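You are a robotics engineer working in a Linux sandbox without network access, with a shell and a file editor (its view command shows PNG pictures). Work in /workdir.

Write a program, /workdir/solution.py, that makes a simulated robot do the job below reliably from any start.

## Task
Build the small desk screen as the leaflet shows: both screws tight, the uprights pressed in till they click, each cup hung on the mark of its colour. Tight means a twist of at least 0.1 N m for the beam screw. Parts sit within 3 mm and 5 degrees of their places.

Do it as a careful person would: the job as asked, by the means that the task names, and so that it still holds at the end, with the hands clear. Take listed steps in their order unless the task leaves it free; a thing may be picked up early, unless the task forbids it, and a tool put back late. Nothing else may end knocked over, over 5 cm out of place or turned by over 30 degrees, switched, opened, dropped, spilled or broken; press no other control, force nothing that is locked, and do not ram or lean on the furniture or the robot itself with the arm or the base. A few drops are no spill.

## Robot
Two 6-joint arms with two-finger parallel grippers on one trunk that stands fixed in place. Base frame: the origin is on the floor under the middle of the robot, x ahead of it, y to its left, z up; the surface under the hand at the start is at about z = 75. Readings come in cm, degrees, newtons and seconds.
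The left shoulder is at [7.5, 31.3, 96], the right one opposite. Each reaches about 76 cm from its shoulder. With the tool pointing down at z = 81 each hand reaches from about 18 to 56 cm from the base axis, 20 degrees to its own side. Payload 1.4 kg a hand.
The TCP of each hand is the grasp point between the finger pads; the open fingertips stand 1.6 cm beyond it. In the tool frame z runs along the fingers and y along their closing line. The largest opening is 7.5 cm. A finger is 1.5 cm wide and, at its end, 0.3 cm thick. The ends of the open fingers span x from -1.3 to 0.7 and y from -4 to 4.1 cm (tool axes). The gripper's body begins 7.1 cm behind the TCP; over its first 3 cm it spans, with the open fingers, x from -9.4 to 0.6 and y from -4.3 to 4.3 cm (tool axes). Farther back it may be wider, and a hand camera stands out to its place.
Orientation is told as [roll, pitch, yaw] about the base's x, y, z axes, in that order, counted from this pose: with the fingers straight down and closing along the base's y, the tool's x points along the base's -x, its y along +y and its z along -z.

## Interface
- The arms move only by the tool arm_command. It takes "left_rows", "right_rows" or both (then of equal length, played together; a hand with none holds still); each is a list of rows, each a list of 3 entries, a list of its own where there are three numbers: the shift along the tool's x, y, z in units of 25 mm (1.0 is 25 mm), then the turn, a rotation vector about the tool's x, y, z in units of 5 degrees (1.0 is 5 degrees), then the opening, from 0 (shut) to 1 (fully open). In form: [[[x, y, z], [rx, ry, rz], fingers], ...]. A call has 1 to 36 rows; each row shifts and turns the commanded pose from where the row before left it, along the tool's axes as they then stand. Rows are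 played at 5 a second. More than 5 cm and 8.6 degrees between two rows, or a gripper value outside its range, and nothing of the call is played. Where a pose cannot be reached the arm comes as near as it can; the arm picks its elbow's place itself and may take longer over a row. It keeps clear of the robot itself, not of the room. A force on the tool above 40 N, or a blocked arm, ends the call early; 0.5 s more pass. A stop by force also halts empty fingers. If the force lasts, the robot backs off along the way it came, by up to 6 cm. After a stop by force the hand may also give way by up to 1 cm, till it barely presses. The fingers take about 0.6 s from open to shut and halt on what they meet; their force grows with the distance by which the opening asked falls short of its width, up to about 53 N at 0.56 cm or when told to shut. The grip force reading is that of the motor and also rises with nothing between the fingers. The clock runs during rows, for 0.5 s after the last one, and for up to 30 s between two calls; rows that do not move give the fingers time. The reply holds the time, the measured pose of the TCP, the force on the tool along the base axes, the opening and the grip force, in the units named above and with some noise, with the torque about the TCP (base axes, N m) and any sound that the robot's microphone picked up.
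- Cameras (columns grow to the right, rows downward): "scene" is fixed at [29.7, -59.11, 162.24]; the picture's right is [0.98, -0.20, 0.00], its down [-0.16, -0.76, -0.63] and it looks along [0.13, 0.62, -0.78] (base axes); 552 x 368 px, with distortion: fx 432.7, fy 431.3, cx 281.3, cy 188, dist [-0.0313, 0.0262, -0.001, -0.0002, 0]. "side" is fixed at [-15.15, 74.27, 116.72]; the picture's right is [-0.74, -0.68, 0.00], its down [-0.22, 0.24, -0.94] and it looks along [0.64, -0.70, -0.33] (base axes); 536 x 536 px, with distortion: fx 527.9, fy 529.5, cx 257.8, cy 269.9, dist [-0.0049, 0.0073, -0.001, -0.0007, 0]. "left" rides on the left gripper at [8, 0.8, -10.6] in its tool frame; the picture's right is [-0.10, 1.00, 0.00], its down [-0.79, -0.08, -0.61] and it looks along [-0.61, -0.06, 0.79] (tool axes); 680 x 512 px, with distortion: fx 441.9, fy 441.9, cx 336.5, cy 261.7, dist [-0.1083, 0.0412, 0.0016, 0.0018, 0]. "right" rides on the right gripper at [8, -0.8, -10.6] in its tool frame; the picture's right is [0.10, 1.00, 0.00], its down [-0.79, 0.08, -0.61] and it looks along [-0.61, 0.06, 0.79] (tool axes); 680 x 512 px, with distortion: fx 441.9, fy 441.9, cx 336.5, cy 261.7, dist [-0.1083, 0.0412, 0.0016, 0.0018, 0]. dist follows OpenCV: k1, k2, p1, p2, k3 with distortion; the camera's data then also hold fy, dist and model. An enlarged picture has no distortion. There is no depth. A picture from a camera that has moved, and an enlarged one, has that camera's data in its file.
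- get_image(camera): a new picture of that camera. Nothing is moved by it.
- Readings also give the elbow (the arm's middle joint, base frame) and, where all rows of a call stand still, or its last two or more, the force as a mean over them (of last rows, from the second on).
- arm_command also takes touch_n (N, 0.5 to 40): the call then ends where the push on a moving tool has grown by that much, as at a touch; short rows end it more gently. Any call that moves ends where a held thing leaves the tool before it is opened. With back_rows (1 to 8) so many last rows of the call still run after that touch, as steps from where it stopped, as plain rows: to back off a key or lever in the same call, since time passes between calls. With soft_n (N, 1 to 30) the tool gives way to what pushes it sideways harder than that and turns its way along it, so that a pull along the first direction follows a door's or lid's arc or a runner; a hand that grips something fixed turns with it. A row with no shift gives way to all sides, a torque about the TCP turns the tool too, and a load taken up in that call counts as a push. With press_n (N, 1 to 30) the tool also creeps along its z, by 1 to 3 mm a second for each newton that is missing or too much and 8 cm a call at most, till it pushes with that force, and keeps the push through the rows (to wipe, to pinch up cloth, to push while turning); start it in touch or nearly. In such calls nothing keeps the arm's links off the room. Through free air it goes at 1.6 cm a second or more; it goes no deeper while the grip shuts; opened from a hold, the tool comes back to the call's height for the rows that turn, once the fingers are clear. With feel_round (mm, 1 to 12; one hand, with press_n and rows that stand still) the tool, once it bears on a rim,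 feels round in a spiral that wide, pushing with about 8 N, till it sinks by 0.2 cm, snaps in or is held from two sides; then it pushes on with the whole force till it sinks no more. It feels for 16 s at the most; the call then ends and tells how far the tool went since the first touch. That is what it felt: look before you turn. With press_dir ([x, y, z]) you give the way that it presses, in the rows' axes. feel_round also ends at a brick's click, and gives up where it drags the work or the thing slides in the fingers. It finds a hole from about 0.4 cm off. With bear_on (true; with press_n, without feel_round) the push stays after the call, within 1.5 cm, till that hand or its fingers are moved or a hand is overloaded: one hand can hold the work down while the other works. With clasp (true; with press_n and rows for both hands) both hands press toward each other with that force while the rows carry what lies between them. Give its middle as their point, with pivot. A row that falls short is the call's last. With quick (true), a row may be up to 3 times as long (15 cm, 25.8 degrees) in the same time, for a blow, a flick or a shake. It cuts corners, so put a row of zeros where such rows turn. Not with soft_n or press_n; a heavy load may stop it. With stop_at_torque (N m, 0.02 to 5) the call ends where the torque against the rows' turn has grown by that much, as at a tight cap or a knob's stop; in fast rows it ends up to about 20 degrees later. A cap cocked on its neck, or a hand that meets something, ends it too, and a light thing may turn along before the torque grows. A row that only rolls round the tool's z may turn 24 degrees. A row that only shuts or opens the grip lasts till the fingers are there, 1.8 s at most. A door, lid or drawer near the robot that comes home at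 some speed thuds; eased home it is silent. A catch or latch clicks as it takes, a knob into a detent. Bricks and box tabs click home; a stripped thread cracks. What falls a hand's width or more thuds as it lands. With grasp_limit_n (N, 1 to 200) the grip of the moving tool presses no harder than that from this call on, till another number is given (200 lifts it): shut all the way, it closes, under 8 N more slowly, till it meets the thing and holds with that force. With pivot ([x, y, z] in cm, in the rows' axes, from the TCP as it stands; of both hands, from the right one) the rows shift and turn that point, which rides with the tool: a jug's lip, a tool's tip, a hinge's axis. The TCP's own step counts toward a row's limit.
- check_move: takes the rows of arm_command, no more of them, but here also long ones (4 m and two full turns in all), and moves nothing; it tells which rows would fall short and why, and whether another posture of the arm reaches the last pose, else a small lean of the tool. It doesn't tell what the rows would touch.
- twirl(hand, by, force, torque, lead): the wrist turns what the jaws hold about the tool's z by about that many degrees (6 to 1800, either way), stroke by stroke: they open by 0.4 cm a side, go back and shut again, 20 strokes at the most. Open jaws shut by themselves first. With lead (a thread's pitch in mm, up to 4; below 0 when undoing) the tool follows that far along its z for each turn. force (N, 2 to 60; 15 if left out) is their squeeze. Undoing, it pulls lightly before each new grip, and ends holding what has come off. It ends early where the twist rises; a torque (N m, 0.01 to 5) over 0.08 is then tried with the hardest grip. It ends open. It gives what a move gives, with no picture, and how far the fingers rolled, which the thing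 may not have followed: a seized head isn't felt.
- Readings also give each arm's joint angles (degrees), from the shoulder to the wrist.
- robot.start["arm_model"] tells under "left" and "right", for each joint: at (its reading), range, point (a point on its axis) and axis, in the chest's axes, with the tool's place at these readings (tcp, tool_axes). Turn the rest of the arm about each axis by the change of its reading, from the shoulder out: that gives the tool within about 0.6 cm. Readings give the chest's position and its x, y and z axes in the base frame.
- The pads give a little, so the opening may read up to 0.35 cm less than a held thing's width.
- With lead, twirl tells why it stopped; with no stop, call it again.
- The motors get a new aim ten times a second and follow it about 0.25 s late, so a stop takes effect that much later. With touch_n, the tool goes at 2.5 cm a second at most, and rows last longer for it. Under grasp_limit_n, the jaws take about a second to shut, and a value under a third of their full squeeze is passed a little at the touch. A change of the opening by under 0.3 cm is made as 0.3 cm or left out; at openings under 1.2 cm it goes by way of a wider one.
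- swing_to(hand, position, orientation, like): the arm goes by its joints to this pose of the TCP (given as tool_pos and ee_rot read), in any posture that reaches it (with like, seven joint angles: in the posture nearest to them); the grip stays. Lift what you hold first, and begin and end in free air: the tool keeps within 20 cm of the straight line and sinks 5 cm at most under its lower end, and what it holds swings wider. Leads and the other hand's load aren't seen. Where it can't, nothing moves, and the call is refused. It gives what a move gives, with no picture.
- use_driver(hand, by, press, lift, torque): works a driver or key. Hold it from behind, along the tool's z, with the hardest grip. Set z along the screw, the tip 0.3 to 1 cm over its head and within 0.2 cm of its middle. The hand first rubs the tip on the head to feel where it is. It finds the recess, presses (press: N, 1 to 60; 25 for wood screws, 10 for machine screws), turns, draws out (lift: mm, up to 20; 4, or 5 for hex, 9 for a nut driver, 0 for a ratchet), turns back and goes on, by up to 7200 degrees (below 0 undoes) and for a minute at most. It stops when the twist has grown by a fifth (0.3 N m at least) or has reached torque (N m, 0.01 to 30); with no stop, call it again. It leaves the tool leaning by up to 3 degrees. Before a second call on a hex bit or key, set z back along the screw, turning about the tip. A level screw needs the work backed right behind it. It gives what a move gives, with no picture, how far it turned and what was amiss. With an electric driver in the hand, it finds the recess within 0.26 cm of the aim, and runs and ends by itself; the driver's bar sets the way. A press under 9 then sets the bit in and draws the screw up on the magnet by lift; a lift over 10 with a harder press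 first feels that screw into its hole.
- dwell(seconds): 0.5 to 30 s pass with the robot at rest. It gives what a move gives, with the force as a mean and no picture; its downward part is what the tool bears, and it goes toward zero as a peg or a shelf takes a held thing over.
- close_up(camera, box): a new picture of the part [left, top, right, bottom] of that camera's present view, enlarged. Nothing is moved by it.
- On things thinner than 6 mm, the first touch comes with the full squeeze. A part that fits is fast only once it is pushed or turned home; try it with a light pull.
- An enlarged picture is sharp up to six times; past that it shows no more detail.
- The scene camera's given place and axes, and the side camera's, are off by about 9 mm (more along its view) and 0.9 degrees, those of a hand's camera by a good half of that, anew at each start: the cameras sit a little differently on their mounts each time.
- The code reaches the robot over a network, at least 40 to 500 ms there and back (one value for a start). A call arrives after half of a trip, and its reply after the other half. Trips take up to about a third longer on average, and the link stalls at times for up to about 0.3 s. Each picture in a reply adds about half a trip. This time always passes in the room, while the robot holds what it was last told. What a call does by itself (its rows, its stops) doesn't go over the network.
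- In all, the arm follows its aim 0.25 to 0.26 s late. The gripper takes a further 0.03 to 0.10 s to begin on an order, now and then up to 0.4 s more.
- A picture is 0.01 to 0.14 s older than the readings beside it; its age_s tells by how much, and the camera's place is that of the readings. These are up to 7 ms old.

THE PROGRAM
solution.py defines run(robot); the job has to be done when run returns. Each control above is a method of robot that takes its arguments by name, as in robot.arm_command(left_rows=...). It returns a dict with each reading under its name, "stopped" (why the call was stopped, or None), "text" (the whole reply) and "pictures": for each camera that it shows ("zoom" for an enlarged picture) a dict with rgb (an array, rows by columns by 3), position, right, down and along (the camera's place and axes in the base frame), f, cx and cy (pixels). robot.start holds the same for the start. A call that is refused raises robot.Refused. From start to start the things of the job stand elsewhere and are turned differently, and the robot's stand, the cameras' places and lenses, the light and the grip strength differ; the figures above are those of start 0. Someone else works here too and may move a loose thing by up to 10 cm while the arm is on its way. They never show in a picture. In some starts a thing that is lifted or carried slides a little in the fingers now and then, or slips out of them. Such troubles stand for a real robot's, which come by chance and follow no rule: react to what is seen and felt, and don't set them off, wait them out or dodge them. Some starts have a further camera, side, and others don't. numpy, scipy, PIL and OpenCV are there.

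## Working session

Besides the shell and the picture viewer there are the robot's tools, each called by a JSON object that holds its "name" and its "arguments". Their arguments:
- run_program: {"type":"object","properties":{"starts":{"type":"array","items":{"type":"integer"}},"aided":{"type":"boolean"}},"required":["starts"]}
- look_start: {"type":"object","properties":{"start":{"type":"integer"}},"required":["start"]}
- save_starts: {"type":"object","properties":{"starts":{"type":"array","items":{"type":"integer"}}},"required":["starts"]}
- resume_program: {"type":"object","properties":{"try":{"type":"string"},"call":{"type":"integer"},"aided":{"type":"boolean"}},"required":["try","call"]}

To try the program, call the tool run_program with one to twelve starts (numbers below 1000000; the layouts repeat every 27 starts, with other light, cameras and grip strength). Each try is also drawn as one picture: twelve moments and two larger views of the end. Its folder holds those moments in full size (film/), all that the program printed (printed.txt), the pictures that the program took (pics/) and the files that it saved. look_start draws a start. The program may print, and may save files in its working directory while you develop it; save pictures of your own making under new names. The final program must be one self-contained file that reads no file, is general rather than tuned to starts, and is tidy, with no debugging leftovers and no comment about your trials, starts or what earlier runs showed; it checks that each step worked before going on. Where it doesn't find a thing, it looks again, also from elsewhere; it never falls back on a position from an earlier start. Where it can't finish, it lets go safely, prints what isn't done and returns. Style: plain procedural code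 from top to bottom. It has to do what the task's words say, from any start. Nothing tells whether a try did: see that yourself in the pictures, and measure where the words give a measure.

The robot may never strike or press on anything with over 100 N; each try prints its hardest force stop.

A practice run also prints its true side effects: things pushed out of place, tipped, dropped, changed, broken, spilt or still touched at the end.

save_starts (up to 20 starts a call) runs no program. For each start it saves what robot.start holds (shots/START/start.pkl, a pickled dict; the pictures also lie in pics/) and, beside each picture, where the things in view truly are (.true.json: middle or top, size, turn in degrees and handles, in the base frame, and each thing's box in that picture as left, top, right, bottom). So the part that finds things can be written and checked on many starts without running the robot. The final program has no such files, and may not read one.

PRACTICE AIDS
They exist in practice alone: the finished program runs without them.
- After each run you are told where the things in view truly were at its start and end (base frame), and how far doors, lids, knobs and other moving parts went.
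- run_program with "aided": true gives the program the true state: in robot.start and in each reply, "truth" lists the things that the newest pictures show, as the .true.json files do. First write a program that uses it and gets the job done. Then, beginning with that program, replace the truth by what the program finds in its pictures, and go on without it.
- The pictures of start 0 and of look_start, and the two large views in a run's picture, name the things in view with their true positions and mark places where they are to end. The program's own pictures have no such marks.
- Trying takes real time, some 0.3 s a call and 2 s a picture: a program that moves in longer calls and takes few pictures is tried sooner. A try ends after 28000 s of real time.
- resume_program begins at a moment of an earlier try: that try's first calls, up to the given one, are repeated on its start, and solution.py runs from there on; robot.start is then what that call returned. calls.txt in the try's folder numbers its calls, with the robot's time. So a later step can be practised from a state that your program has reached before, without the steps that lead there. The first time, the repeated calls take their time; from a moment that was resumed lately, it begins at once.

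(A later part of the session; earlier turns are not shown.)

```bash
cd /workdir/dev; cat find.py look.py survey.py
```

```text
from belief import *
# ---------------------------------------------------------------- finding and following things in pictures
# A colour is told against the table's: log red over green, log blue over green, log brightness,
# then how far its hue and its brightness may stray.

COLOURS = {"grey": (-0.16, 0.20, 0.12, 0.07, 0.35), "white": (-0.15, 0.23, 0.58, 0.07, 0.3), "dark": (-0.17, 0.27, -0.55, 0.08, 0.6),
           "teal": (-0.69, 0.24, 0, 0.2, 0.7), "brown": (0.13, 0.08, -0.13, 0.06, 0.5), "beige": (-0.09, 0.11, 0.44, 0.06, 0.3),
           "wood": (0.11, -0.11, 0.14, 0.07, 0.4), "blue": (-0.72, 0.77, 0.1, 0.3, 1), "yellow": (0.08, -1.1, 0.2, 0.5, 1),
           "red": (0.9, 0.14, 0.2, 0.35, 1), "slate": (-0.17, 0.25, -0.35, 0.09, 0.9)}
TABLE_TOP = np.array([[17, -55], [82, 68]])
FURNITURE = {"table": box((19, -90, 60), (100, 90, TABLE)), "shelf": box((-40, -70, 60), (14.5, 70, 90.5)),
             "trunk": box((-40, -15, 60), (9, 15, 150)), "leaflet": box((67, -40, TABLE), (95, 11, 108)),
             "screwdriver": box((60, -44, TABLE), (70, -12, 78.3))}
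GLIMPSES = {}
FIT_FLOOR = np.diag(np.repeat([0.008, 0.03], 3) ** 2)
END_ON_DOUBT = np.diag(np.square([0.5, 0.02, 0.4, 1, 1.5, 0.1]))


def solids_in_view(hand, skip=()):
    """Everything that may hide something, in the axes of this hand's camera."""
    solids = [solid for other in HANDS for solid in body_solids(arm_frames(other), ARM[other]["width"], other != hand)]
    for name in PLACE:
        if name not in skip:
            T = where(name)
            solids += [(T,) + solid for solid in SHAPES[name]["solids"]]
    to_camera = inverse(camera_pose(hand))
    return [(to_camera @ solid[0],) + solid[1:] for solid in solids]


def rays_through(view, pixels):
    lens = np.array([[view["f"][0], 0, view["centre"][0]], [0, view["f"][1], view["centre"][1]], [0, 0, 1]])
    flat = cv2.undistortPoints(np.asarray(pixels, float)[:, None, :], lens, view["dist"])[:, 0]
    return np.c_[flat, np.ones(len(flat))]


def points_at_height(camera, rays, height):
    rays = rays @ camera[:3, :3].T
    return camera[:3, 3] + rays * ((height - camera[2, 3]) / np.minimum(rays[:, 2], -0.05))[:, None]


def on_table(points):
    return ((points[..., :2] > TABLE_TOP[0]) & (points[..., :2] < TABLE_TOP[1])).all(-1)


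def bare_pixels(hand, view):
    """A mask, at a quarter of the size, of where no known thing stands before the table, and one of the table itself."""
    rows, columns = np.mgrid[2:view["size"][1]:4, 2:view["size"][0]:4]
    camera = camera_pose(hand)
    points = points_at_height(camera, rays_through(view, np.c_[columns.ravel(), rows.ravel()]), TABLE)
    furniture = [(inverse(camera),) + FURNITURE[key] for key in ("shelf", "leaflet")]
    bare = ~hidden(apply(inverse(camera), points), solids_in_view(hand) + furniture)
    return bare.reshape(rows.shape), (bare & on_table(points)).reshape(rows.shape)


def colour_shades(hand, view):
    """The picture's colours against the table's, at a quarter of the size."""
    level = np.log(cv2.blur(view["smooth"], (3, 3))[2::4, 2::4] + 3)
    shades = np.dstack([level[..., 0] - level[..., 1], level[..., 2] - level[..., 1], level.max(2)])
    table = bare_pixels(hand, view)[1]
    return shades - np.median(shades[table] if table.sum() > 200 else shades.reshape(-1, 3), axis=0)


def colour_match(shades, colour):
    red, blue, bright, hue_room, bright_room = COLOURS[colour]
    miss = (((shades - (red, blue, bright)) / (hue_room, hue_room, bright_room)) ** 2).sum(-1)
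    return 1 / (1 + (miss / 2) ** 2)


def quarter_lookup(image, at):
    u, v = np.moveaxis(np.clip(at / 4, 0, np.array(image.shape[1::-1]) - 1).astype(int), -1, 0)
    return image[v, u]


def pose_scores(view, bare, matches, outline, rows, poses, width):
    """How well edges and colours bear out each of many poses, given in the camera's axes."""
    R, p = poses[:, :3, :3].transpose(0, 2, 1), poses[:, None, :3, 3]
    sight = unit(-p @ poses[:, :3, :3] - rows[:, :3])
    round_side = ~rows[:, 6:9].any(1)
    facing = round_side | (np.maximum((sight * rows[:, 6:9]).sum(-1), (sight * rows[:, 9:12]).sum(-1)) > 0.04)
    out = np.where(round_side[:, None], unit(np.cross(rows[:, 3:6], sight)), unit(rows[:, 6:9] + rows[:, 9:12]))
    points, tangent = (rows[:, :3] + rows[:, 12:13] * out) @ R + p, rows[:, 3:6] @ R
    at = project(view, points)
    along = tangent[..., :2] * points[..., 2:] - points[..., :2] * tangent[..., 2:]
    near = 1 / (1 + (edge_misses(view, at, along[..., ::-1] * [-1, 1]) / width) ** 2)
    shown = ((at > 0) & (at < view["size"])).all(-1) & quarter_lookup(bare, at)
    weight = facing * abs(rows[:, 13])
    edge_score = (np.where(shown, near, 0.35) * weight).sum(1) / weight.sum(1)
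    colour_score = 0
    for colour, spots, share in outline["patches"]:
        at = project(view, spots @ R + p)
        shown = ((at > 0) & (at < view["size"])).all(-1) & quarter_lookup(bare, at)
        colour_score += share * np.where(shown, quarter_lookup(matches[colour], at), 0.3).mean(1)
    return edge_score * colour_score / sum(share for _, _, share in outline["patches"])


def likely_places(hand, view, shades, bare, name, rest):
    """The best few places for a thing that lies as the pose rest says, but anywhere and turned any way."""
    outline, camera = SHAPES[name], camera_pose(hand)
    matches = {colour: colour_match(shades, colour) * bare for colour, _, _ in outline["patches"]}
    colour, spots, _ = outline["patches"][0]
    pixels = np.argwhere(matches[colour] > 0.5)[:, ::-1] * 4 + 2
    if len(pixels) < 6:
        return []
    spots = apply(rest, spots[RANDOM.integers(len(spots), size=3000)])
    hits = points_at_height(camera, rays_through(view, pixels[RANDOM.integers(len(pixels), size=3000)]), spots[:, 2])
    yaws = RANDOM.uniform(-180, 180, 3000)
    guesses = np.c_[(hits - (flat_poses(np.c_[0 * hits[:, :2], yaws])[:, :3, :3] @ spots[..., None])[..., 0])[:, :2], yaws]
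    guesses = guesses[on_table(guesses)]
    if len(guesses) < 30:
        return []
    rows = outline["edges"][RANDOM.permutation(len(outline["edges"]))[:110]]
    length = np.ptp(apply(rest, rows[:, :3])[:, :2], axis=0).max()
    scores = pose_scores(view, bare, matches, outline, rows[:50], inverse(camera) @ flat_poses(guesses) @ rest, 10)
    guesses = guesses[np.argsort(-scores)[:24]]
    for stride, width in ((2, 8), (1.5, 6), (1, 5), (0.6, 4), (0.4, 3), (0.2, 3)):
        steps = RANDOM.normal(size=(24, 30, 3)) * RANDOM.uniform(0.1, 1, (24, 30, 3)) * stride * [max(1, length / 12), 1, 120 / length]
        steps[:, 0] = 0
        steps[..., :2] = steps[..., :2] @ flat_poses(guesses)[:, :2, :2].transpose(0, 2, 1)
        tries = guesses[:, None, :] + steps
        scores = pose_scores(view, bare, matches, outline, rows, inverse(camera) @ flat_poses(tries.reshape(-1, 3)) @ rest, width)
        scores = scores.reshape(24, 30)
        guesses, scores = tries[np.arange(24), scores.argmax(1)], scores.max(1)
    best = []
    for k in np.argsort(-scores):
        distinct = all(np.hypot(*(guesses[k] - other)[:2]) > 1.5 or abs(wrap(guesses[k][2] - other[2], outline["period"] or 1)) > 20 for other in best)
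        if scores[k] > max(0.2, 0.7 * scores.max()) and distinct:
            best.append(guesses[k])
    trace("   likely", name, scores.max(), best[:3])  #dbg
    return [flat_poses(guess) @ rest for guess in best[:3]]


def camera_rates(hand, name):
    rates = error_rates(hand)
    rates[:, SLOT[hand, "mount"]] = carry_over(camera_pose(hand))
    return carry_over(inverse(where(name))) @ (error_rates(name) - rates)


def softened(fit, doubt):
    """A fit whose information allows for errors of this covariance, which its pictures don't show."""
    factor = np.linalg.inv(np.eye(6) + fit["matrix"] @ doubt)
    return {**fit, "matrix": factor @ fit["matrix"], "vector": factor @ fit["vector"]}


def fit_outline(views, outline, expected, rates, solids, widening=0, floor=FIT_FLOOR):
    """Fit an outline to the pictures near where the filter expects it, without changing the filter."""
    cover = rates @ COVER @ rates.T + floor + widening
    T = search_pose(views, outline, expected, cover, solids, RANDOM)
    T, matrix, vector, share, count = refine_pose(views, outline, T, expected, cover, solids)
    move = gap(expected, T)
    return softened({"rates": rates, "matrix": matrix, "vector": vector + matrix @ move, "pose": T,
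                     "share": share, "count": count, "surprise": move @ np.linalg.solve(cover, move)}, floor)


def is_end_on(hand, name):
    """A hand's camera sees the slat in that hand end on, and can't tell its height or its tilt."""
    return name in SLATS and CARRIER[name] == hand


def fit_thing(hand, views, name, widening=0):
    """Fit a thing, as one piece with the parts that ride on it."""
    riders, expected = riders_of(name), inverse(camera_pose(hand)) @ where(name)
    floor = FIT_FLOOR * (6 if riders else 1) + END_ON_DOUBT * is_end_on(hand, name)
    return fit_outline(views, group_shape(name, riders), expected, camera_rates(hand, name), solids_in_view(hand, [name, *riders]), widening, floor)


def colour_fit(hand, view, shades, name, T):
    """For a thing at T (in the camera's axes): how well its worst patch has its colour, and whether all are in plain sight."""
    solids, matches, plain = solids_in_view(hand, [name]), [], True
    for colour, spots, _ in SHAPES[name]["patches"]:
        points = apply(T, spots)
        shown = in_picture(view, points, 8) & ~hidden(points, solids)
        plain &= shown.mean() > 0.7 and unit(points.mean(0)) @ camera_pose(hand)[2, :3] < -0.5
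        if shown.mean() > 0.3:
            matches.append(colour_match(quarter_lookup(shades, project(view, points[shown])), colour).mean())
    return min(matches, default=1.0), plain


def follow(hand, views, name, least=0.5, may_slip=False):
    """Correct the filter by what the pictures show of a thing; tells the share of its outline that was there.

    Where it may have slipped, in the fingers or on the table, a clearly better fit farther off is taken.
    """
    fit = fit_thing(hand, views, name)
    may_slip = may_slip and CARRIER[name] in (None, *HANDS) and not is_end_on(hand, name)
    if may_slip and fit["count"] >= 12 and (fit["share"] < 0.75 or fit["surprise"] > 25):
        slip = grip_slip(name, 0.6, 5) if CARRIER[name] else flat_slip(name, 0.8, 4)
        wide = max((fit_thing(hand, views, name, size * slip) for size in (0.1, 1)), key=lambda trial: trial["share"])
        if wide["count"] >= 20 and wide["share"] > max(0.67, 0.12 + fit["share"] * (fit["surprise"] < 40)):
            trace("  SLIPPED", hand, name, fit["share"], fit["surprise"], wide["share"], gap(inverse(camera_pose(hand)) @ where(name), wide["pose"]))  #dbg
            COVER[SLOT[name], SLOT[name]] += slip
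            loosen_arms(0.12)
            fit = wide
    good = fit["count"] >= 12 and fit["share"] >= least and fit["surprise"] < 40
    trace("   follow", hand, name, fit["count"], fit["share"], fit["surprise"], gap(inverse(camera_pose(hand)) @ where(name), fit["pose"]), "" if good else "REJECT") if fit["count"] else 0  #dbg
    if good:
        learn(fit["rates"], fit["matrix"], fit["vector"])
    return fit["share"] if good else 0.0


def follow_fingers(hand, view):
    """The fingers in a hand's own picture tell how its camera sits on the mount."""
    expected, rates = inverse(ARM[hand]["mount"]), np.zeros((6, len(COVER)))
    rates[:, SLOT[hand, "mount"]] = -carry_over(ARM[hand]["mount"])
    fit = fit_outline([view], finger_outline(hand, ARM[hand]["width"]), expected, rates, [])
    trace("   fingers", hand, fit["count"], fit["share"], fit["surprise"], gap(camera_mount(hand), inverse(fit["pose"])))  #dbg
    if fit["share"] > 0.5:
        fit = softened(fit, 25 * FIT_FLOOR)
        learn(rates, fit["matrix"], fit["vector"])


def discover(hand, view, shades, name, rests):
    """Search a picture for a thing whose place is not known, and believe in it if outline and colours fit.

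    A thing that fits but is not all in plain sight is only noted among the glimpses.
    """
    bare, best = bare_pixels(hand, view)[0], (0.55, None, None, False)
    for place in [place for rest in rests for place in likely_places(hand, view, shades, bare, name, rest)]:
        believe(name, None, place, np.zeros(6))
        loosen_flat(name, 2.5, 5)
        rates, sight = camera_rates(hand, name), unit((inverse(place) @ camera_pose(hand))[:3, 3])
        across = np.zeros((6, 6))
        across[:3, :3] = (np.eye(3) - np.outer(sight, sight)) / 0.7 ** 2
        cover = rates @ COVER @ rates.T + FIT_FLOOR
        fit = fit_thing(hand, [view], name, np.linalg.inv(np.linalg.inv(cover) + across) - cover)
        colour, plain = colour_fit(hand, view, shades, name, fit["pose"])
        merit = fit["share"] * min(1, 0.5 + colour) * (fit["surprise"] < 25) * (fit["count"] >= 10)
        trace("   discover", name, place[:2, 3], yaw_of(place), fit["count"], "share", fit["share"], "colour", colour, plain, fit["surprise"], "merit", merit)  #dbg
        best = max(best, (merit, place, fit, plain and fit["count"] > 20), key=lambda entry: entry[0])
        forget(name)
    merit, place, fit, plain = best
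    if plain and merit > 0.7:
        believe(name, None, place, np.zeros(6))
        loosen_flat(name, 2.5, 5)
        learn(fit["rates"], fit["matrix"], fit["vector"])
    elif fit:
        GLIMPSES.setdefault(name, []).append((merit * fit["count"] ** 0.3, place))
from plan import *
# ---------------------------------------------------------------- looking


def take_view(robot, hand):
    loosen_arms(0.025)
    return make_view(robot.get_image(camera=hand)["pictures"][hand])


def take_close_views(robot, hand, view, spots):
    """Enlarged pictures round spots, each a point of the room and a radius."""
    views = []
    for point, radius in spots:
        point = apply(inverse(camera_pose(hand)), [point])
        half = np.clip(radius * view["f"][0] / max(point[0, 2], 1), 45, 200) * view["size"] / view["size"][1]
        if in_picture(view, point)[0] and half[1] < 200:
            middle = np.clip(project(view, point)[0], half, view["size"] - half)
            corners = np.r_[middle - half, middle + half].round().astype(int).tolist()
            views.append(make_view(robot.close_up(camera=hand, box=corners)["pictures"]["zoom"]))
    return views


def look(robot, hand, names, spots=()):
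    """Take pictures with one hand and follow these things in them; tells the share of each that was seen."""
    view = take_view(robot, hand)
    views = [view] + take_close_views(robot, hand, view, spots)
    shares = {name: follow(hand, views, name, 0.5, True) for name in names}
    show(hand, views)  #dbg
    return shares


def viewpoint(hand, points, distances, steepness, others=None, across=None, skip=(), margin=3.5):
    """Joint readings from which the hand's camera sees the points well, or None.

    The camera looks down at about the given steepness, across a given direction if one is given,
    and the arm keeps clear of the other one at each of the readings others.
    """
    count, middle = 10000, np.mean(points, 0)
    azimuth, rise = RANDOM.uniform(-np.pi, np.pi, count), np.radians(np.clip(RANDOM.normal(steepness, 15, count), 8, 88))
    sight = np.c_[np.cos(azimuth) * np.cos(rise), np.sin(azimuth) * np.cos(rise), -np.sin(rise)]
    distance = RANDOM.uniform(*distances, count)
    right = unit(np.cross(sight, Z))
    cameras = np.zeros((count, 4, 4)) + np.eye(4)
    aside = Rotation.from_euler("zyx", RANDOM.normal((0, 0, -17), (30, 14, 6), (count, 3)), degrees=True).as_matrix()
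    cameras[:, :3, :3] = np.stack([right, np.cross(sight, right), sight], -1) @ aside
    cameras[:, :3, 3] = middle - sight * distance[:, None]
    reads, room = reading_for(hand, cameras @ inverse(ARM[hand]["mount"]))
    local = (np.array(points) - cameras[:, None, :3, 3]) @ cameras[:, :3, :3]
    u, v = abs(local[..., 0]) / np.maximum(local[..., 2], 1), local[..., 1] / np.maximum(local[..., 2], 1)
    framed = ((u < 0.7) & (abs(v) < 0.54) & ((v < -0.16) | (u > 0.22 + 0.8 * v + ARM[hand]["width"] / 26))).mean(1)
    merit = 3 * framed - distance / 30 - abs(np.degrees(rise) - steepness) / 50
    merit -= (joint_distance(reads, ARM[hand]["read"]) + joint_distance(reads, HOME)) / 150
    if across is not None:
        merit += abs(np.cross(unit(sight * [1, 1, 0]), unit(across * [1, 1, 0]))[:, 2])
    ranked, order = np.array([k for k in np.argsort(-merit) if room[k] > 5]), []
    for first in range(0, min(len(ranked), 1200), 150):
        if len(order) < 20:
            some = ranked[first:first + 150]
            order += list(some[clearance(hand, reads[some], ARM[hand]["width"], surroundings(hand), load_points(hand), others) > margin])
    other = OTHER[hand]
    solids = body_solids(arm_frames(other, None if others is None else others[0]), ARM[other]["width"], True)
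    solids += [(where(name),) + solid for name in PLACE if name not in skip for solid in SHAPES[name]["solids"]]
    order = order[:30]
    for k in order:
        merit[k] -= 3 * hidden(local[k], [(inverse(cameras[k]) @ solid[0],) + solid[1:] for solid in solids]).mean()
    trace("  viewpoint", hand, middle, len(order), *([] if not len(order) else [cameras[max(order, key=merit.__getitem__)][:3, 3], merit[order].max(), framed[max(order, key=merit.__getitem__)]]))  #dbg
    return reads[max(order, key=merit.__getitem__)] if order else None
from look import *
# ---------------------------------------------------------------- looking for things

LAID_OUT = ["foot", "beam", "rail", *CUPS, *SLATS[::-1], *SPACERS, "group"]
ZONES = [("left", 58, 5), ("right", 38, -14), ("left", 60, 33), ("right", 52, -20), ("left", 35, 30)]
TUMBLES = {"spacer": [(X, 0), (X, 90)], "screw": [(X, 83)], "upright": [(X, 90), (Y, 90)], "slat": [(X, 90), (X, 0)],
           "beam": [(X, 0), (X, 90)], "rail": [(X, 0), (X, 90), (X, -90), (X, 180)], "cup": [(X, 0), (X, 90), (Y, 90), (Y, -90)]}


def lying_ways(name):
    """The ways in which a part can come to lie on the bare table."""
    turns = [spin(*tumble) for tumble in TUMBLES.get(kind_of(name), [(X, 0)])]
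    edges = SHAPES[name]["edges"]
    return [shift(z=TABLE - (apply(T, edges[:, :3])[:, 2] - edges[:, 12] * edges[:, 6:9].any(1)).min()) @ T for T in turns]


def search_from(robot, hand, points, distances, wanted, across=None):
    """Look at these points of the table, follow the known things there and search for the wanted ones."""
    goal = viewpoint(hand, points, distances, 55, across=across, margin=2.2)
    if goal is None or not travel(robot, hand, goal):
        return
    view = take_view(robot, hand)
    for name in riders_of(None):
        follow(hand, [view], name, 0.65)
    shades = colour_shades(hand, view)
    for name, ways in wanted.items():
        if name not in PLACE:
            discover(hand, view, shades, name, ways)
    show(hand, [view])  #dbg


def zone_points(x, y, depth=9, width=21):
    return [(x + a * depth, y + b * width, TABLE + 2) for a, b in product((-1, 0, 1), repeat=2)]


def nearer_hand(point):
    hand = "left" if point[1] > 0 else "right"
    return OTHER[hand] if held_by(hand) else hand


def seek(robot, wanted, zones, rounds=3):
    """Search the zones for things, given with the ways they may lie, and look closer at whatever was only glimpsed."""
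    GLIMPSES.clear()
    for number, (hand, points) in enumerate(rounds * zones):
        if all(name in PLACE for name in wanted):
            break
        search_from(robot, hand, points, (30, 60), wanted, None if number < len(zones) else RANDOM.normal(size=3))
        for name in list(wanted) * ((number + 1) % len(zones) == 0):
            for _, place in sorted(GLIMPSES.pop(name, []), key=lambda glimpse: -glimpse[0])[:2]:
                if name not in PLACE:
                    points = apply(place, 1.15 * outer_points(name))
                    search_from(robot, nearer_hand(place[:3, 3]), points[RANDOM.integers(len(points), size=24)], (22, 55), wanted)
    return all(name in PLACE for name in wanted)


def ungroup(base, riders):
    """Tell a thing and the parts that ride on it apart."""
    believe(base, "group", np.eye(4), np.zeros(6))
    attach(base, None)
    forget("group")
    for name, place in riders.items():
        believe(name, base, place, [0.05, 0.05, 0.03, 1, 1, 2] if base == "block" else [0.04, 0.04, 0.04, 0.3, 0.3, 0.3])


def table_zones():
    return [(hand, zone_points(x, y)) for hand, x, y in ZONES]


def survey(robot):
    """Find all the parts, keeping above whatever may stand on the table."""
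    FIXTURES["unseen"] = (np.eye(4), [box((24, -55, TABLE), (80, 60, 93))])
    for hand in HANDS:
        set_grip(robot, hand, 5)
        follow_fingers(hand, take_view(robot, hand))
        set_grip(robot, hand, 0.5)
    SHAPES["group"] = group_shape("block", FITTINGS)
    if not seek(robot, {name: [shift(z=TABLE + 0.6 * (name in SLATS))] for name in LAID_OUT}, table_zones()):
        return False
    ungroup("block", FITTINGS)
    FIXTURES["rest"] = (sorted(map(where, SLATS), key=lambda T: T[0, 3])[1], REST)
    del FIXTURES["unseen"]
    return True


def find_again(robot, name):
    """Search for a thing that is no longer where it was, together with what rides on it; first near that place."""
    last, riders, ways = where(name), riders_of(name), lying_ways(name)
    if CARRIER[name] is None and tilt_of(last) < 8 and name != "foot":
        ways = [shift(z=last[2, 3])] + [way for way in ways if abs(way - shift(z=last[2, 3])).max() > 0.2]
    top = max(apply(where(other), outer_points(other))[:, 2].max() for other in [name, *riders])
    points = apply(last, outer_points(name))
    low, high = points.min(0) - 10, points.max(0) + 10
    FIXTURES["unseen"] = (np.eye(4), [box((*low[:2], TABLE), (*high[:2], TABLE + 7 if CARRIER[name] in HANDS else top))])
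    for other in [*riders, name]:
        forget(other)
    target = "group" if riders else name
    SHAPES["group"] = group_shape(name, riders)
    near = zone_points(*last[:2, 3], *(high - low)[:2] / 3)
    zones = [(hand, near) for hand in (nearer_hand(last[:3, 3]), nearer_hand(last[:3, 3] + 20 * Y))]
    trace("FIND AGAIN", name, last[:3, 3])  #dbg
    for hand in HANDS:
        if not held_by(hand):
            set_grip(robot, hand, 0.5)
    found = seek(robot, {target: ways}, zones[:1], 2) or seek(robot, {target: ways}, zones[1:] + table_zones(), 2)
    if found and riders:
        ungroup(name, riders)
    del FIXTURES["unseen"]
    trace("FOUND", name, found, *([where(name)[:3, 3], tilt_of(where(name)), against_truth()] if found else []))  #dbg
    return found
```

```bash
cd /workdir/dev; cat grasp.py handle.py
```

```text
from survey import *
# ---------------------------------------------------------------- choosing how to hold a part

WORKABLE, COMFORTABLE, HOPELESS = 1.0, 4.0, -15.0
PARKING = np.array([[20.5, -50], [66, 64]])


def grasp_pose(point, heading, lean):
    """The tool at a point of a part, closing across the heading and leaning so that the fingers point along it."""
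    return shift(*point) @ spin(Z, heading) @ spin(Y, -lean) @ pose(DOWN)


def tip_depth(lean):
    """How far the lowest corner of the fingers lies below the TCP."""
    return 1.65 * np.cos(np.radians(lean)) + 0.72 * abs(np.sin(np.radians(lean)))


def grasps_of(name):
    """Ways to hold a part, each as the tool's pose on it, the width between the fingers and how much it is disliked."""
    kind, ways = kind_of(name), []
    if kind == "foot":
        for heading, lean in product(range(0, 360, 10), range(0, 51, 5)):
            ways.append((grasp_pose((STUD, 0, tip_depth(lean) + 1.3), heading, lean) @ shift(0.3), 1.2, lean / 20))
    if kind == "spacer":
        for heading, lean, back in product(range(0, 360, 10), range(0, 56, 5), (0, 0.6)):
            point = turn(Z, heading) @ (-back - 0.8 * np.sin(np.radians(lean)), 0, tip_depth(lean) + 0.4 + lean / 60)
            ways.append((grasp_pose(point, heading, lean), 5.2, lean / 12 + 4 * back))
    if kind == "screw":
        for heading, lean in product(range(0, 360, 10), (0, 8, 16)):
            point = turn(Z, heading) @ (-1.5 * np.sin(np.radians(lean)), 0, 1.65 * np.cos(np.radians(lean)) - 0.1)
            ways.append((grasp_pose(point, heading, lean), 1.1, lean / 3))
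    if kind == "upright":
        for heading, lean, height in product((0, 180), range(-20, 61, 10), (7, 8.5, 10, 12)):
            ways.append((grasp_pose((0, 0, height), heading, lean), 2.05, abs(lean) / 20 + height / 5))
    if kind in ("beam", "rail", "slat"):
        width, spare, far = {"beam": (4.0, 0.35, 2), "rail": (2.2, 0.25, 6), "slat": (1.2, 1.4, 6)}[kind]
        for heading, lean, along in product((0, 180), range(-30, 41, 5), range(-far, far + 1, 2)):
            ways.append((grasp_pose((along, 0, tip_depth(lean) + spare), heading, lean), width, abs(lean) / 15 + 3 * abs(along) / far))
    if kind == "cup":
        half, length, top = CUPS[name]
        for heading, lean, depth in product((0, 180), range(-50, 51, 10), (0.3, 1.3)):
            ways.append((grasp_pose((0, -HOOK / 2, top - 0.4 - depth), heading + 90, lean), 2 * half, abs(lean) / 20))
            ways.append((grasp_pose((0, 0.14 - length, top - 0.4 - depth), heading, lean), 0.28, 1 + abs(lean) / 20))
    return np.array([way[0] for way in ways]), np.array([way[1] for way in ways]), np.array([way[2] for way in ways])


def likenesses(name):
    """The turns of a part that leave it looking the same."""
    period = SHAPES[name]["period"] or 10
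    return np.array([spin(Z, angle) for angle in range(0, 360, period)])


def opening_for(width):
    return min(OPEN, width + 1.4 + width / 12)


def joint_ease(hand, tools, rise):
    """The joint readings at each of many tool poses, and how good the room of the joints is there and higher up."""
    reads, room = reading_for(hand, tools)
    room = np.minimum(room, reading_for(hand, shift(z=rise) @ tools)[1] + 2)
    return reads, np.minimum(room, 16) / 2 - 4 * np.maximum(5 - room, 0)


def tool_ease(hand, tools, widths, groups, rise):
    """How easy each of many tool poses is, for the joints and for the distance from things."""
    reads, ease = joint_ease(hand, tools, rise)
    widths = np.broadcast_to(widths, ease.shape)
    for width in np.unique(widths[ease > -8]):
        these = (ease > -8) & (widths == width)
        ease[these] += 20 * np.minimum(clearance(hand, reads[these], opening_for(width), groups, others=[]) - 0.05, 0)
    return ease


def appeal(ease, dislike):
    return ease - dislike - np.maximum(COMFORTABLE - ease, 0) - 30 * (ease < WORKABLE)


def choose_grasp(hand, name, goals, rise, skip=()):
    """The best way for a hand to take a part that is to end at one of the goals."""
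    tools, widths, dislike = grasps_of(name)
    first = tool_ease(hand, where(name) @ tools, widths, surroundings(hand, skip), 4)
    good = np.argsort(-appeal(first, dislike))[:max(12, 600 // len(goals))]
    second = tool_ease(hand, goals[:, None] @ tools[good], widths[good], surroundings(hand, [name, *skip]), rise)
    appeals = appeal(np.minimum(first[good], second), dislike[good])
    goal, way = np.unravel_index(np.argmax(appeals + 0.2 * (first[good] + second)), appeals.shape)
    trace("  grasp", hand, name, "appeal", appeals[goal, way], first[good[way]], second[goal, way], "at", tools[good[way]][:3, 3], "lean", tilt_of(tools[good[way]] @ pose(DOWN)), widths[good[way]])  #dbg
    return {"hand": hand, "tool": tools[good[way]], "width": widths[good[way]], "goal": goals[goal], "appeal": appeals[goal, way]}


def best_grasp(name, goals, rise):
    return max((choose_grasp(hand, name, goals, rise) for hand in HANDS), key=lambda grasp: grasp["appeal"])


def free_places(name, ways, groups, swept=None, count=40000):
    """Places on the table where a part may be put down, clear of things and of the swept spheres, and how much each is disliked."""
    cells = np.stack(np.meshgrid(*(np.arange(low, high) for low, high in PARKING.T), TABLE + np.array([1, 5]), indexing="ij"), -1)
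    space = np.min([thing_distance(cells, *group) for group in groups], 0)
    if swept:
        space = np.minimum(space, sphere_distance(cells, swept[0][::3], swept[1][::3]) - 1)
    space = np.pad(space.min(2), 1)
    here, points = where(name), outer_points(name)
    places = np.c_[RANDOM.uniform(*PARKING, (count, 2)), RANDOM.normal(size=count) * RANDOM.choice([15, 120], count)]
    poses = flat_poses(places + [0, 0, yaw_of(here)]) @ np.array(ways)[RANDOM.integers(len(ways), size=count)]
    points = points[RANDOM.permutation(len(points))[:60]] @ poses[:, :2, :3].swapaxes(1, 2) + poses[:, None, :2, 3]
    index = np.clip(points - PARKING[0] + 1.5, 0, np.array(space.shape) - 1).astype(int)
    nearest = space[index[..., 0], index[..., 1]].min(1)
    cost = np.hypot(*(places[:, :2] - here[:2, 3]).T) / 30 + np.maximum(5 - nearest, 0) + np.maximum(23 - points[..., 0].min(1), 0) / 2
    free = np.flatnonzero(nearest > 2)
    return poses[free], cost[free]


def handy_grasps(hand, name, place, groups, rise):
    """A few good grasps of a part at this place, also for the part turned round: tool poses, widths, dislikes and ease."""
    tools, widths, dislike = grasps_of(name)
    ease = tool_ease(hand, place @ tools, widths, groups, rise)
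    good = np.flatnonzero(ease > WORKABLE)
    good = good[np.argsort(RANDOM.normal(size=len(good)) / 2 - appeal(ease, dislike)[good])[:10]]
    turns = likenesses(name)[::9 if name in SPACERS + SCREWS else 1]
    return np.reshape(turns[:, None] @ tools[good], (-1, 4, 4)), *(np.tile(column[good], len(turns)) for column in (widths, dislike, ease))


def leg_appeal(poses, ways, groups=None):
    """For each of these poses of a part, the appeal of the best of the grasps of each hand, among these things if given."""
    appeals = [np.full(len(poses), -99.0)]
    for hand, (tools, widths, dislike, ease) in ways.items():
        if len(tools):
            tools = poses[:, None] @ tools
            here = tool_ease(hand, tools, widths, groups, 4) if groups else joint_ease(hand, tools, 4)[1]
            appeals.append(appeal(np.minimum(here, ease), dislike).max(1))
    return np.max(appeals, 0)


def choose_stopover(name, ways, seat, rise, swept=None, ahead=()):
    """A place on the table to which a part can be brought now, and from which it can later go to its seat, and its appeal.

    By that time the groups of solids ahead stand on the table, too.
    """
    now, later = surroundings(None, [name]), surroundings(None, [name]) + list(ahead)
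    poses, cost = (column[:2500] for column in free_places(name, ways, surroundings(None, [name, "table"]) + list(ahead), swept))
    if not len(poses):
        return None, -99
    fetching = {hand: handy_grasps(hand, name, where(name), surroundings(hand), 4) for hand in HANDS}
    seating = {hand: handy_grasps(hand, name, seat, surroundings(hand, list(PLACE) if ahead else [name]), rise) for hand in HANDS}
    best = np.argsort(cost + RANDOM.uniform(0, 5, len(cost)) - leg_appeal(poses, fetching) - leg_appeal(poses, seating))[:100]
    first, second = leg_appeal(poses[best], fetching, now), leg_appeal(poses[best], seating, later)
    choice = np.argmax(first + second - cost[best])
    trace("  stopover", name, poses[best[choice]][:3, 3], yaw_of(poses[best[choice]]), "appeal", min(first[choice], second[choice]), first[choice], second[choice], "cost", cost[best[choice]], len(poses))  #dbg
    return poses[best[choice]], min(first[choice], second[choice])


def way_out(hand, tool, width, groups):
    """A pose some way up and back from this one that is clear of things, with a clear line between the two."""
    ends = [shift(z=up) @ tool @ shift(z=-back) for up, back in product((0, 2, 4, 6, 8, 11), repeat=2) if 3 < up + back < 15]
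    ways = [straight_way(hand, tool, end, 8) for end in ends]
    clear = clearance(hand, np.vstack([reads for reads, _ in ways]), width, groups, others=[]).reshape(len(ends), 8)
    room = np.array([room.min() for _, room in ways])
    length = np.array([pose_distance(tool, end) for end in ends])
    merit = 8 * np.minimum(clear.min(1), 0.3) + 1.5 * np.minimum(clear[:, -1], 2.2) + np.minimum(room, 6) / 2 + np.minimum(room - 1, 0) * 3
    return ends[np.argmax(merit - length / 10)]
from grasp import *
# ---------------------------------------------------------------- taking and setting down

GENTLE = {"slat": 30, "cup": 25}
PINCH_ROOM = np.array([0.2, 0.12, 0.12, 2, 2, 2])


def neighbours(name):
    """The things on the table nearest to this one, which steady the camera's pose in a picture of it."""
    others = [other for other in riders_of(None) if other != name]
    return sorted(others, key=lambda other: np.linalg.norm((where(name) - where(other))[:3, 3]))[:3]


def go_home(robot, hand):
    home = HOME + [35 * SIDE[hand], 0, 0, 0, 0, 0]
    return joint_distance(ARM[hand]["read"], home) < 3 or travel(robot, hand, home)


def tool_for(name, place):
    """The pose of the tool at which the part that it holds is at this place in the room."""
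    return place @ inverse(PLACE[name])


def small_spot(name):
    return [(where(name)[:3, 3], 2.5)] if name in SCREWS else []


def is_there(robot, hand, name):
    """Look whether a thing is still where it was, and learn its place more exactly."""
    view = take_view(robot, hand)
    views = [view] + take_close_views(robot, hand, view, small_spot(name))
    for other in neighbours(name):
        follow(hand, views, other, 0.65, other == CARRIER[name])
    loosen(name, [0.05, 0.05, 0.02, 2 if name in SLATS else 0.2, 0.1, 0.3])
    share = follow(hand, views, name, 0.55, True)
    show(hand, views)  #dbg
    trace("  is there", name, share)  #dbg
    return share > 0


def draw_back(robot, hand):
    glide(robot, hand, way_out(hand, where(hand), ARM[hand]["width"], surroundings(hand)), 0.6)


def inspect(robot, name):
    """Look at a thing from up to two good viewpoints; tells whether it is there."""
    points = apply(where(name), 1.15 * outer_points(name))
    for across in (None, RANDOM.normal(size=3)):
        hand = nearer_hand(points.mean(0))
        goal = viewpoint(hand, points[RANDOM.integers(len(points), size=24)], (20, 55), 50, across=across, skip=[name])
        if goal is not None and travel(robot, hand, goal) and is_there(robot, hand, name):
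            return True
    return False


def relocate(robot, name):
    """Make sure where a thing is that was not seen in its place; tells whether it is known again."""
    for thing in (CARRIER[name], name):
        if thing and not inspect(robot, thing):
            return find_again(robot, thing)
    return True


def reach_for(robot, name, grasp):
    """Bring the open fingers round a thing; tells whether that went as planned."""
    hand, tool, opening = grasp["hand"], grasp["tool"], opening_for(grasp["width"])
    go_home(robot, OTHER[hand])
    before = where(name)
    above = gap(before @ tool, way_out(hand, before @ tool, opening, surroundings(hand)))
    ARM[hand]["grip"] = opening
    if not travel_to(robot, hand, before @ tool @ nudge(above)):
        return False
    for part in (1, 0.3):
        if part < 1 or np.linalg.norm(gap(where(hand), where(name) @ tool @ nudge(above))[:3]) > 1.5:
            glide(robot, hand, where(name) @ tool @ nudge(above * part))
        if not is_there(robot, hand, name):
            glide(robot, hand, where(name) @ tool @ nudge(above))
            relocate(robot, name)
            return False
    glide(robot, hand, shift(z=0.15) @ where(name) @ tool, 0.5)
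    settle(robot, hand, where(name) @ tool, np.eye(4), PINCH_ROOM * (0.4 if name in SCREWS else 1))
    return True


def let_go(robot, hand, name, carrier):
    """Open the fingers and draw the hand away."""
    relax(robot, hand)
    if CARRIER[name] == hand:
        attach(name, carrier)
    set_grip(robot, hand, opening_for(ARM[hand]["held"]), grasp_limit_n=200)
    draw_back(robot, hand)


def grip(robot, name, grasp):
    """Shut the fingers on a thing; tells whether they stopped at its width."""
    hand = grasp["hand"]
    set_grip(robot, hand, 0, grasp_limit_n=GENTLE.get(kind_of(name), 200))
    play(robot, hand, [ARM[hand]["aim"]] * 3)
    ARM[hand].update(held=grasp["width"], dropped=False)
    trace("  gripped", name, ARM[hand]["width"], grasp["width"], gap(where(name) @ grasp["tool"], where(hand)))  #dbg
    return abs(ARM[hand]["width"] - grasp["width"] + 0.15) < 0.5


def still_held(robot, hand, name):
    """Check that a part is in the hand yet, and search for it if it has slipped out."""
    if not ARM[hand]["dropped"] and ARM[hand]["width"] > ARM[hand]["held"] - 0.7:
        return True
    trace("DROPPED", name, ARM[hand]["width"], where(name)[:3, 3], truth_list())  #dbg
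    checkpoint("dropped_" + name)  #dbg
    take_aim(robot, hand)
    find_again(robot, name)
    return False


def take(robot, name, grasp, lift=4):
    """Pick a part up; tells whether it is in the hand."""
    hand = grasp["hand"]
    if not reach_for(robot, name, grasp):
        return False
    if not grip(robot, name, grasp):
        let_go(robot, hand, name, None)
        relocate(robot, name)
        return False
    attach(name, hand)
    loosen(name, [0.12, 0.12, 0.08, 3 if name in SLATS else 1.5, 1.5, 1.5])
    if name in SLATS:
        suppose(name, hand, inverse(grasp["tool"]), [9, 0.1, 9, 0.7, 90, 0.5])
    glide(robot, hand, shift(z=1.5) @ where(hand), 0.4)
    glide(robot, hand, shift(z=lift - 1.5) @ where(hand), 0.6)
    if not still_held(robot, hand, name):
        return False
    look(robot, hand, [name], small_spot(name))
    trace("  in hand", name, gap(inverse(grasp["tool"]), PLACE[name]), ARM[hand]["width"])  #dbg
    return True


def carry(robot, hand, name, place):
    """Carry the part in the hand through free air to this place; tells whether it got there."""
    for _ in range(3):
        arrived = travel_to(robot, hand, tool_for(name, place))
        if not still_held(robot, hand, name):
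            return False
        loosen_grip(name, 0.12, 1)
        if arrived:
            return True
    return False


def set_down(robot, hand, name, place):
    """Carry a part to a place on the table and leave it there."""
    if not carry(robot, hand, name, shift(z=3) @ place):
        return False
    look(robot, hand, [name])
    glide(robot, hand, tool_for(name, shift(z=-0.3) @ place), 0.4)
    let_go(robot, hand, name, None)
    loosen(name, [0.3, 0.3, 0.3, 2, 2, 2])
    suppose(name, None, place, np.where(np.tile(abs(place[2, :3]) > 0.9, 2), [0.01] * 3 + [90] * 3, [9] * 3 + [0.02] * 3))
    return is_there(robot, hand, name) or relocate(robot, name)


def put_aside(robot, hand):
    """Put down whatever the hand still holds, at the nearest free place that it reaches."""
    name = held_by(hand)
    if name:
        ways = [way for way in lying_ways(name) if tilt_of(way) < 1] or lying_ways(name)
        poses, cost = (column[:1500] for column in free_places(name, ways, surroundings(None, [name, "table"])))
        ease = tool_ease(hand, poses @ inverse(PLACE[name]), ARM[hand]["held"], surroundings(hand), 4)
        for choice in np.argsort(cost - 2 * np.minimum(ease, 6))[:3]:
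            if held_by(hand) and ease[choice] > 0:
                set_down(robot, hand, name, poses[choice])


def move_part(robot, name, place):
    """Bring a part to another place on the table; tells whether it is there."""
    grasp = best_grasp(name, place @ likenesses(name), 4)
    return grasp["appeal"] > HOPELESS and take(robot, name, grasp) and set_down(robot, grasp["hand"], name, grasp["goal"])
```

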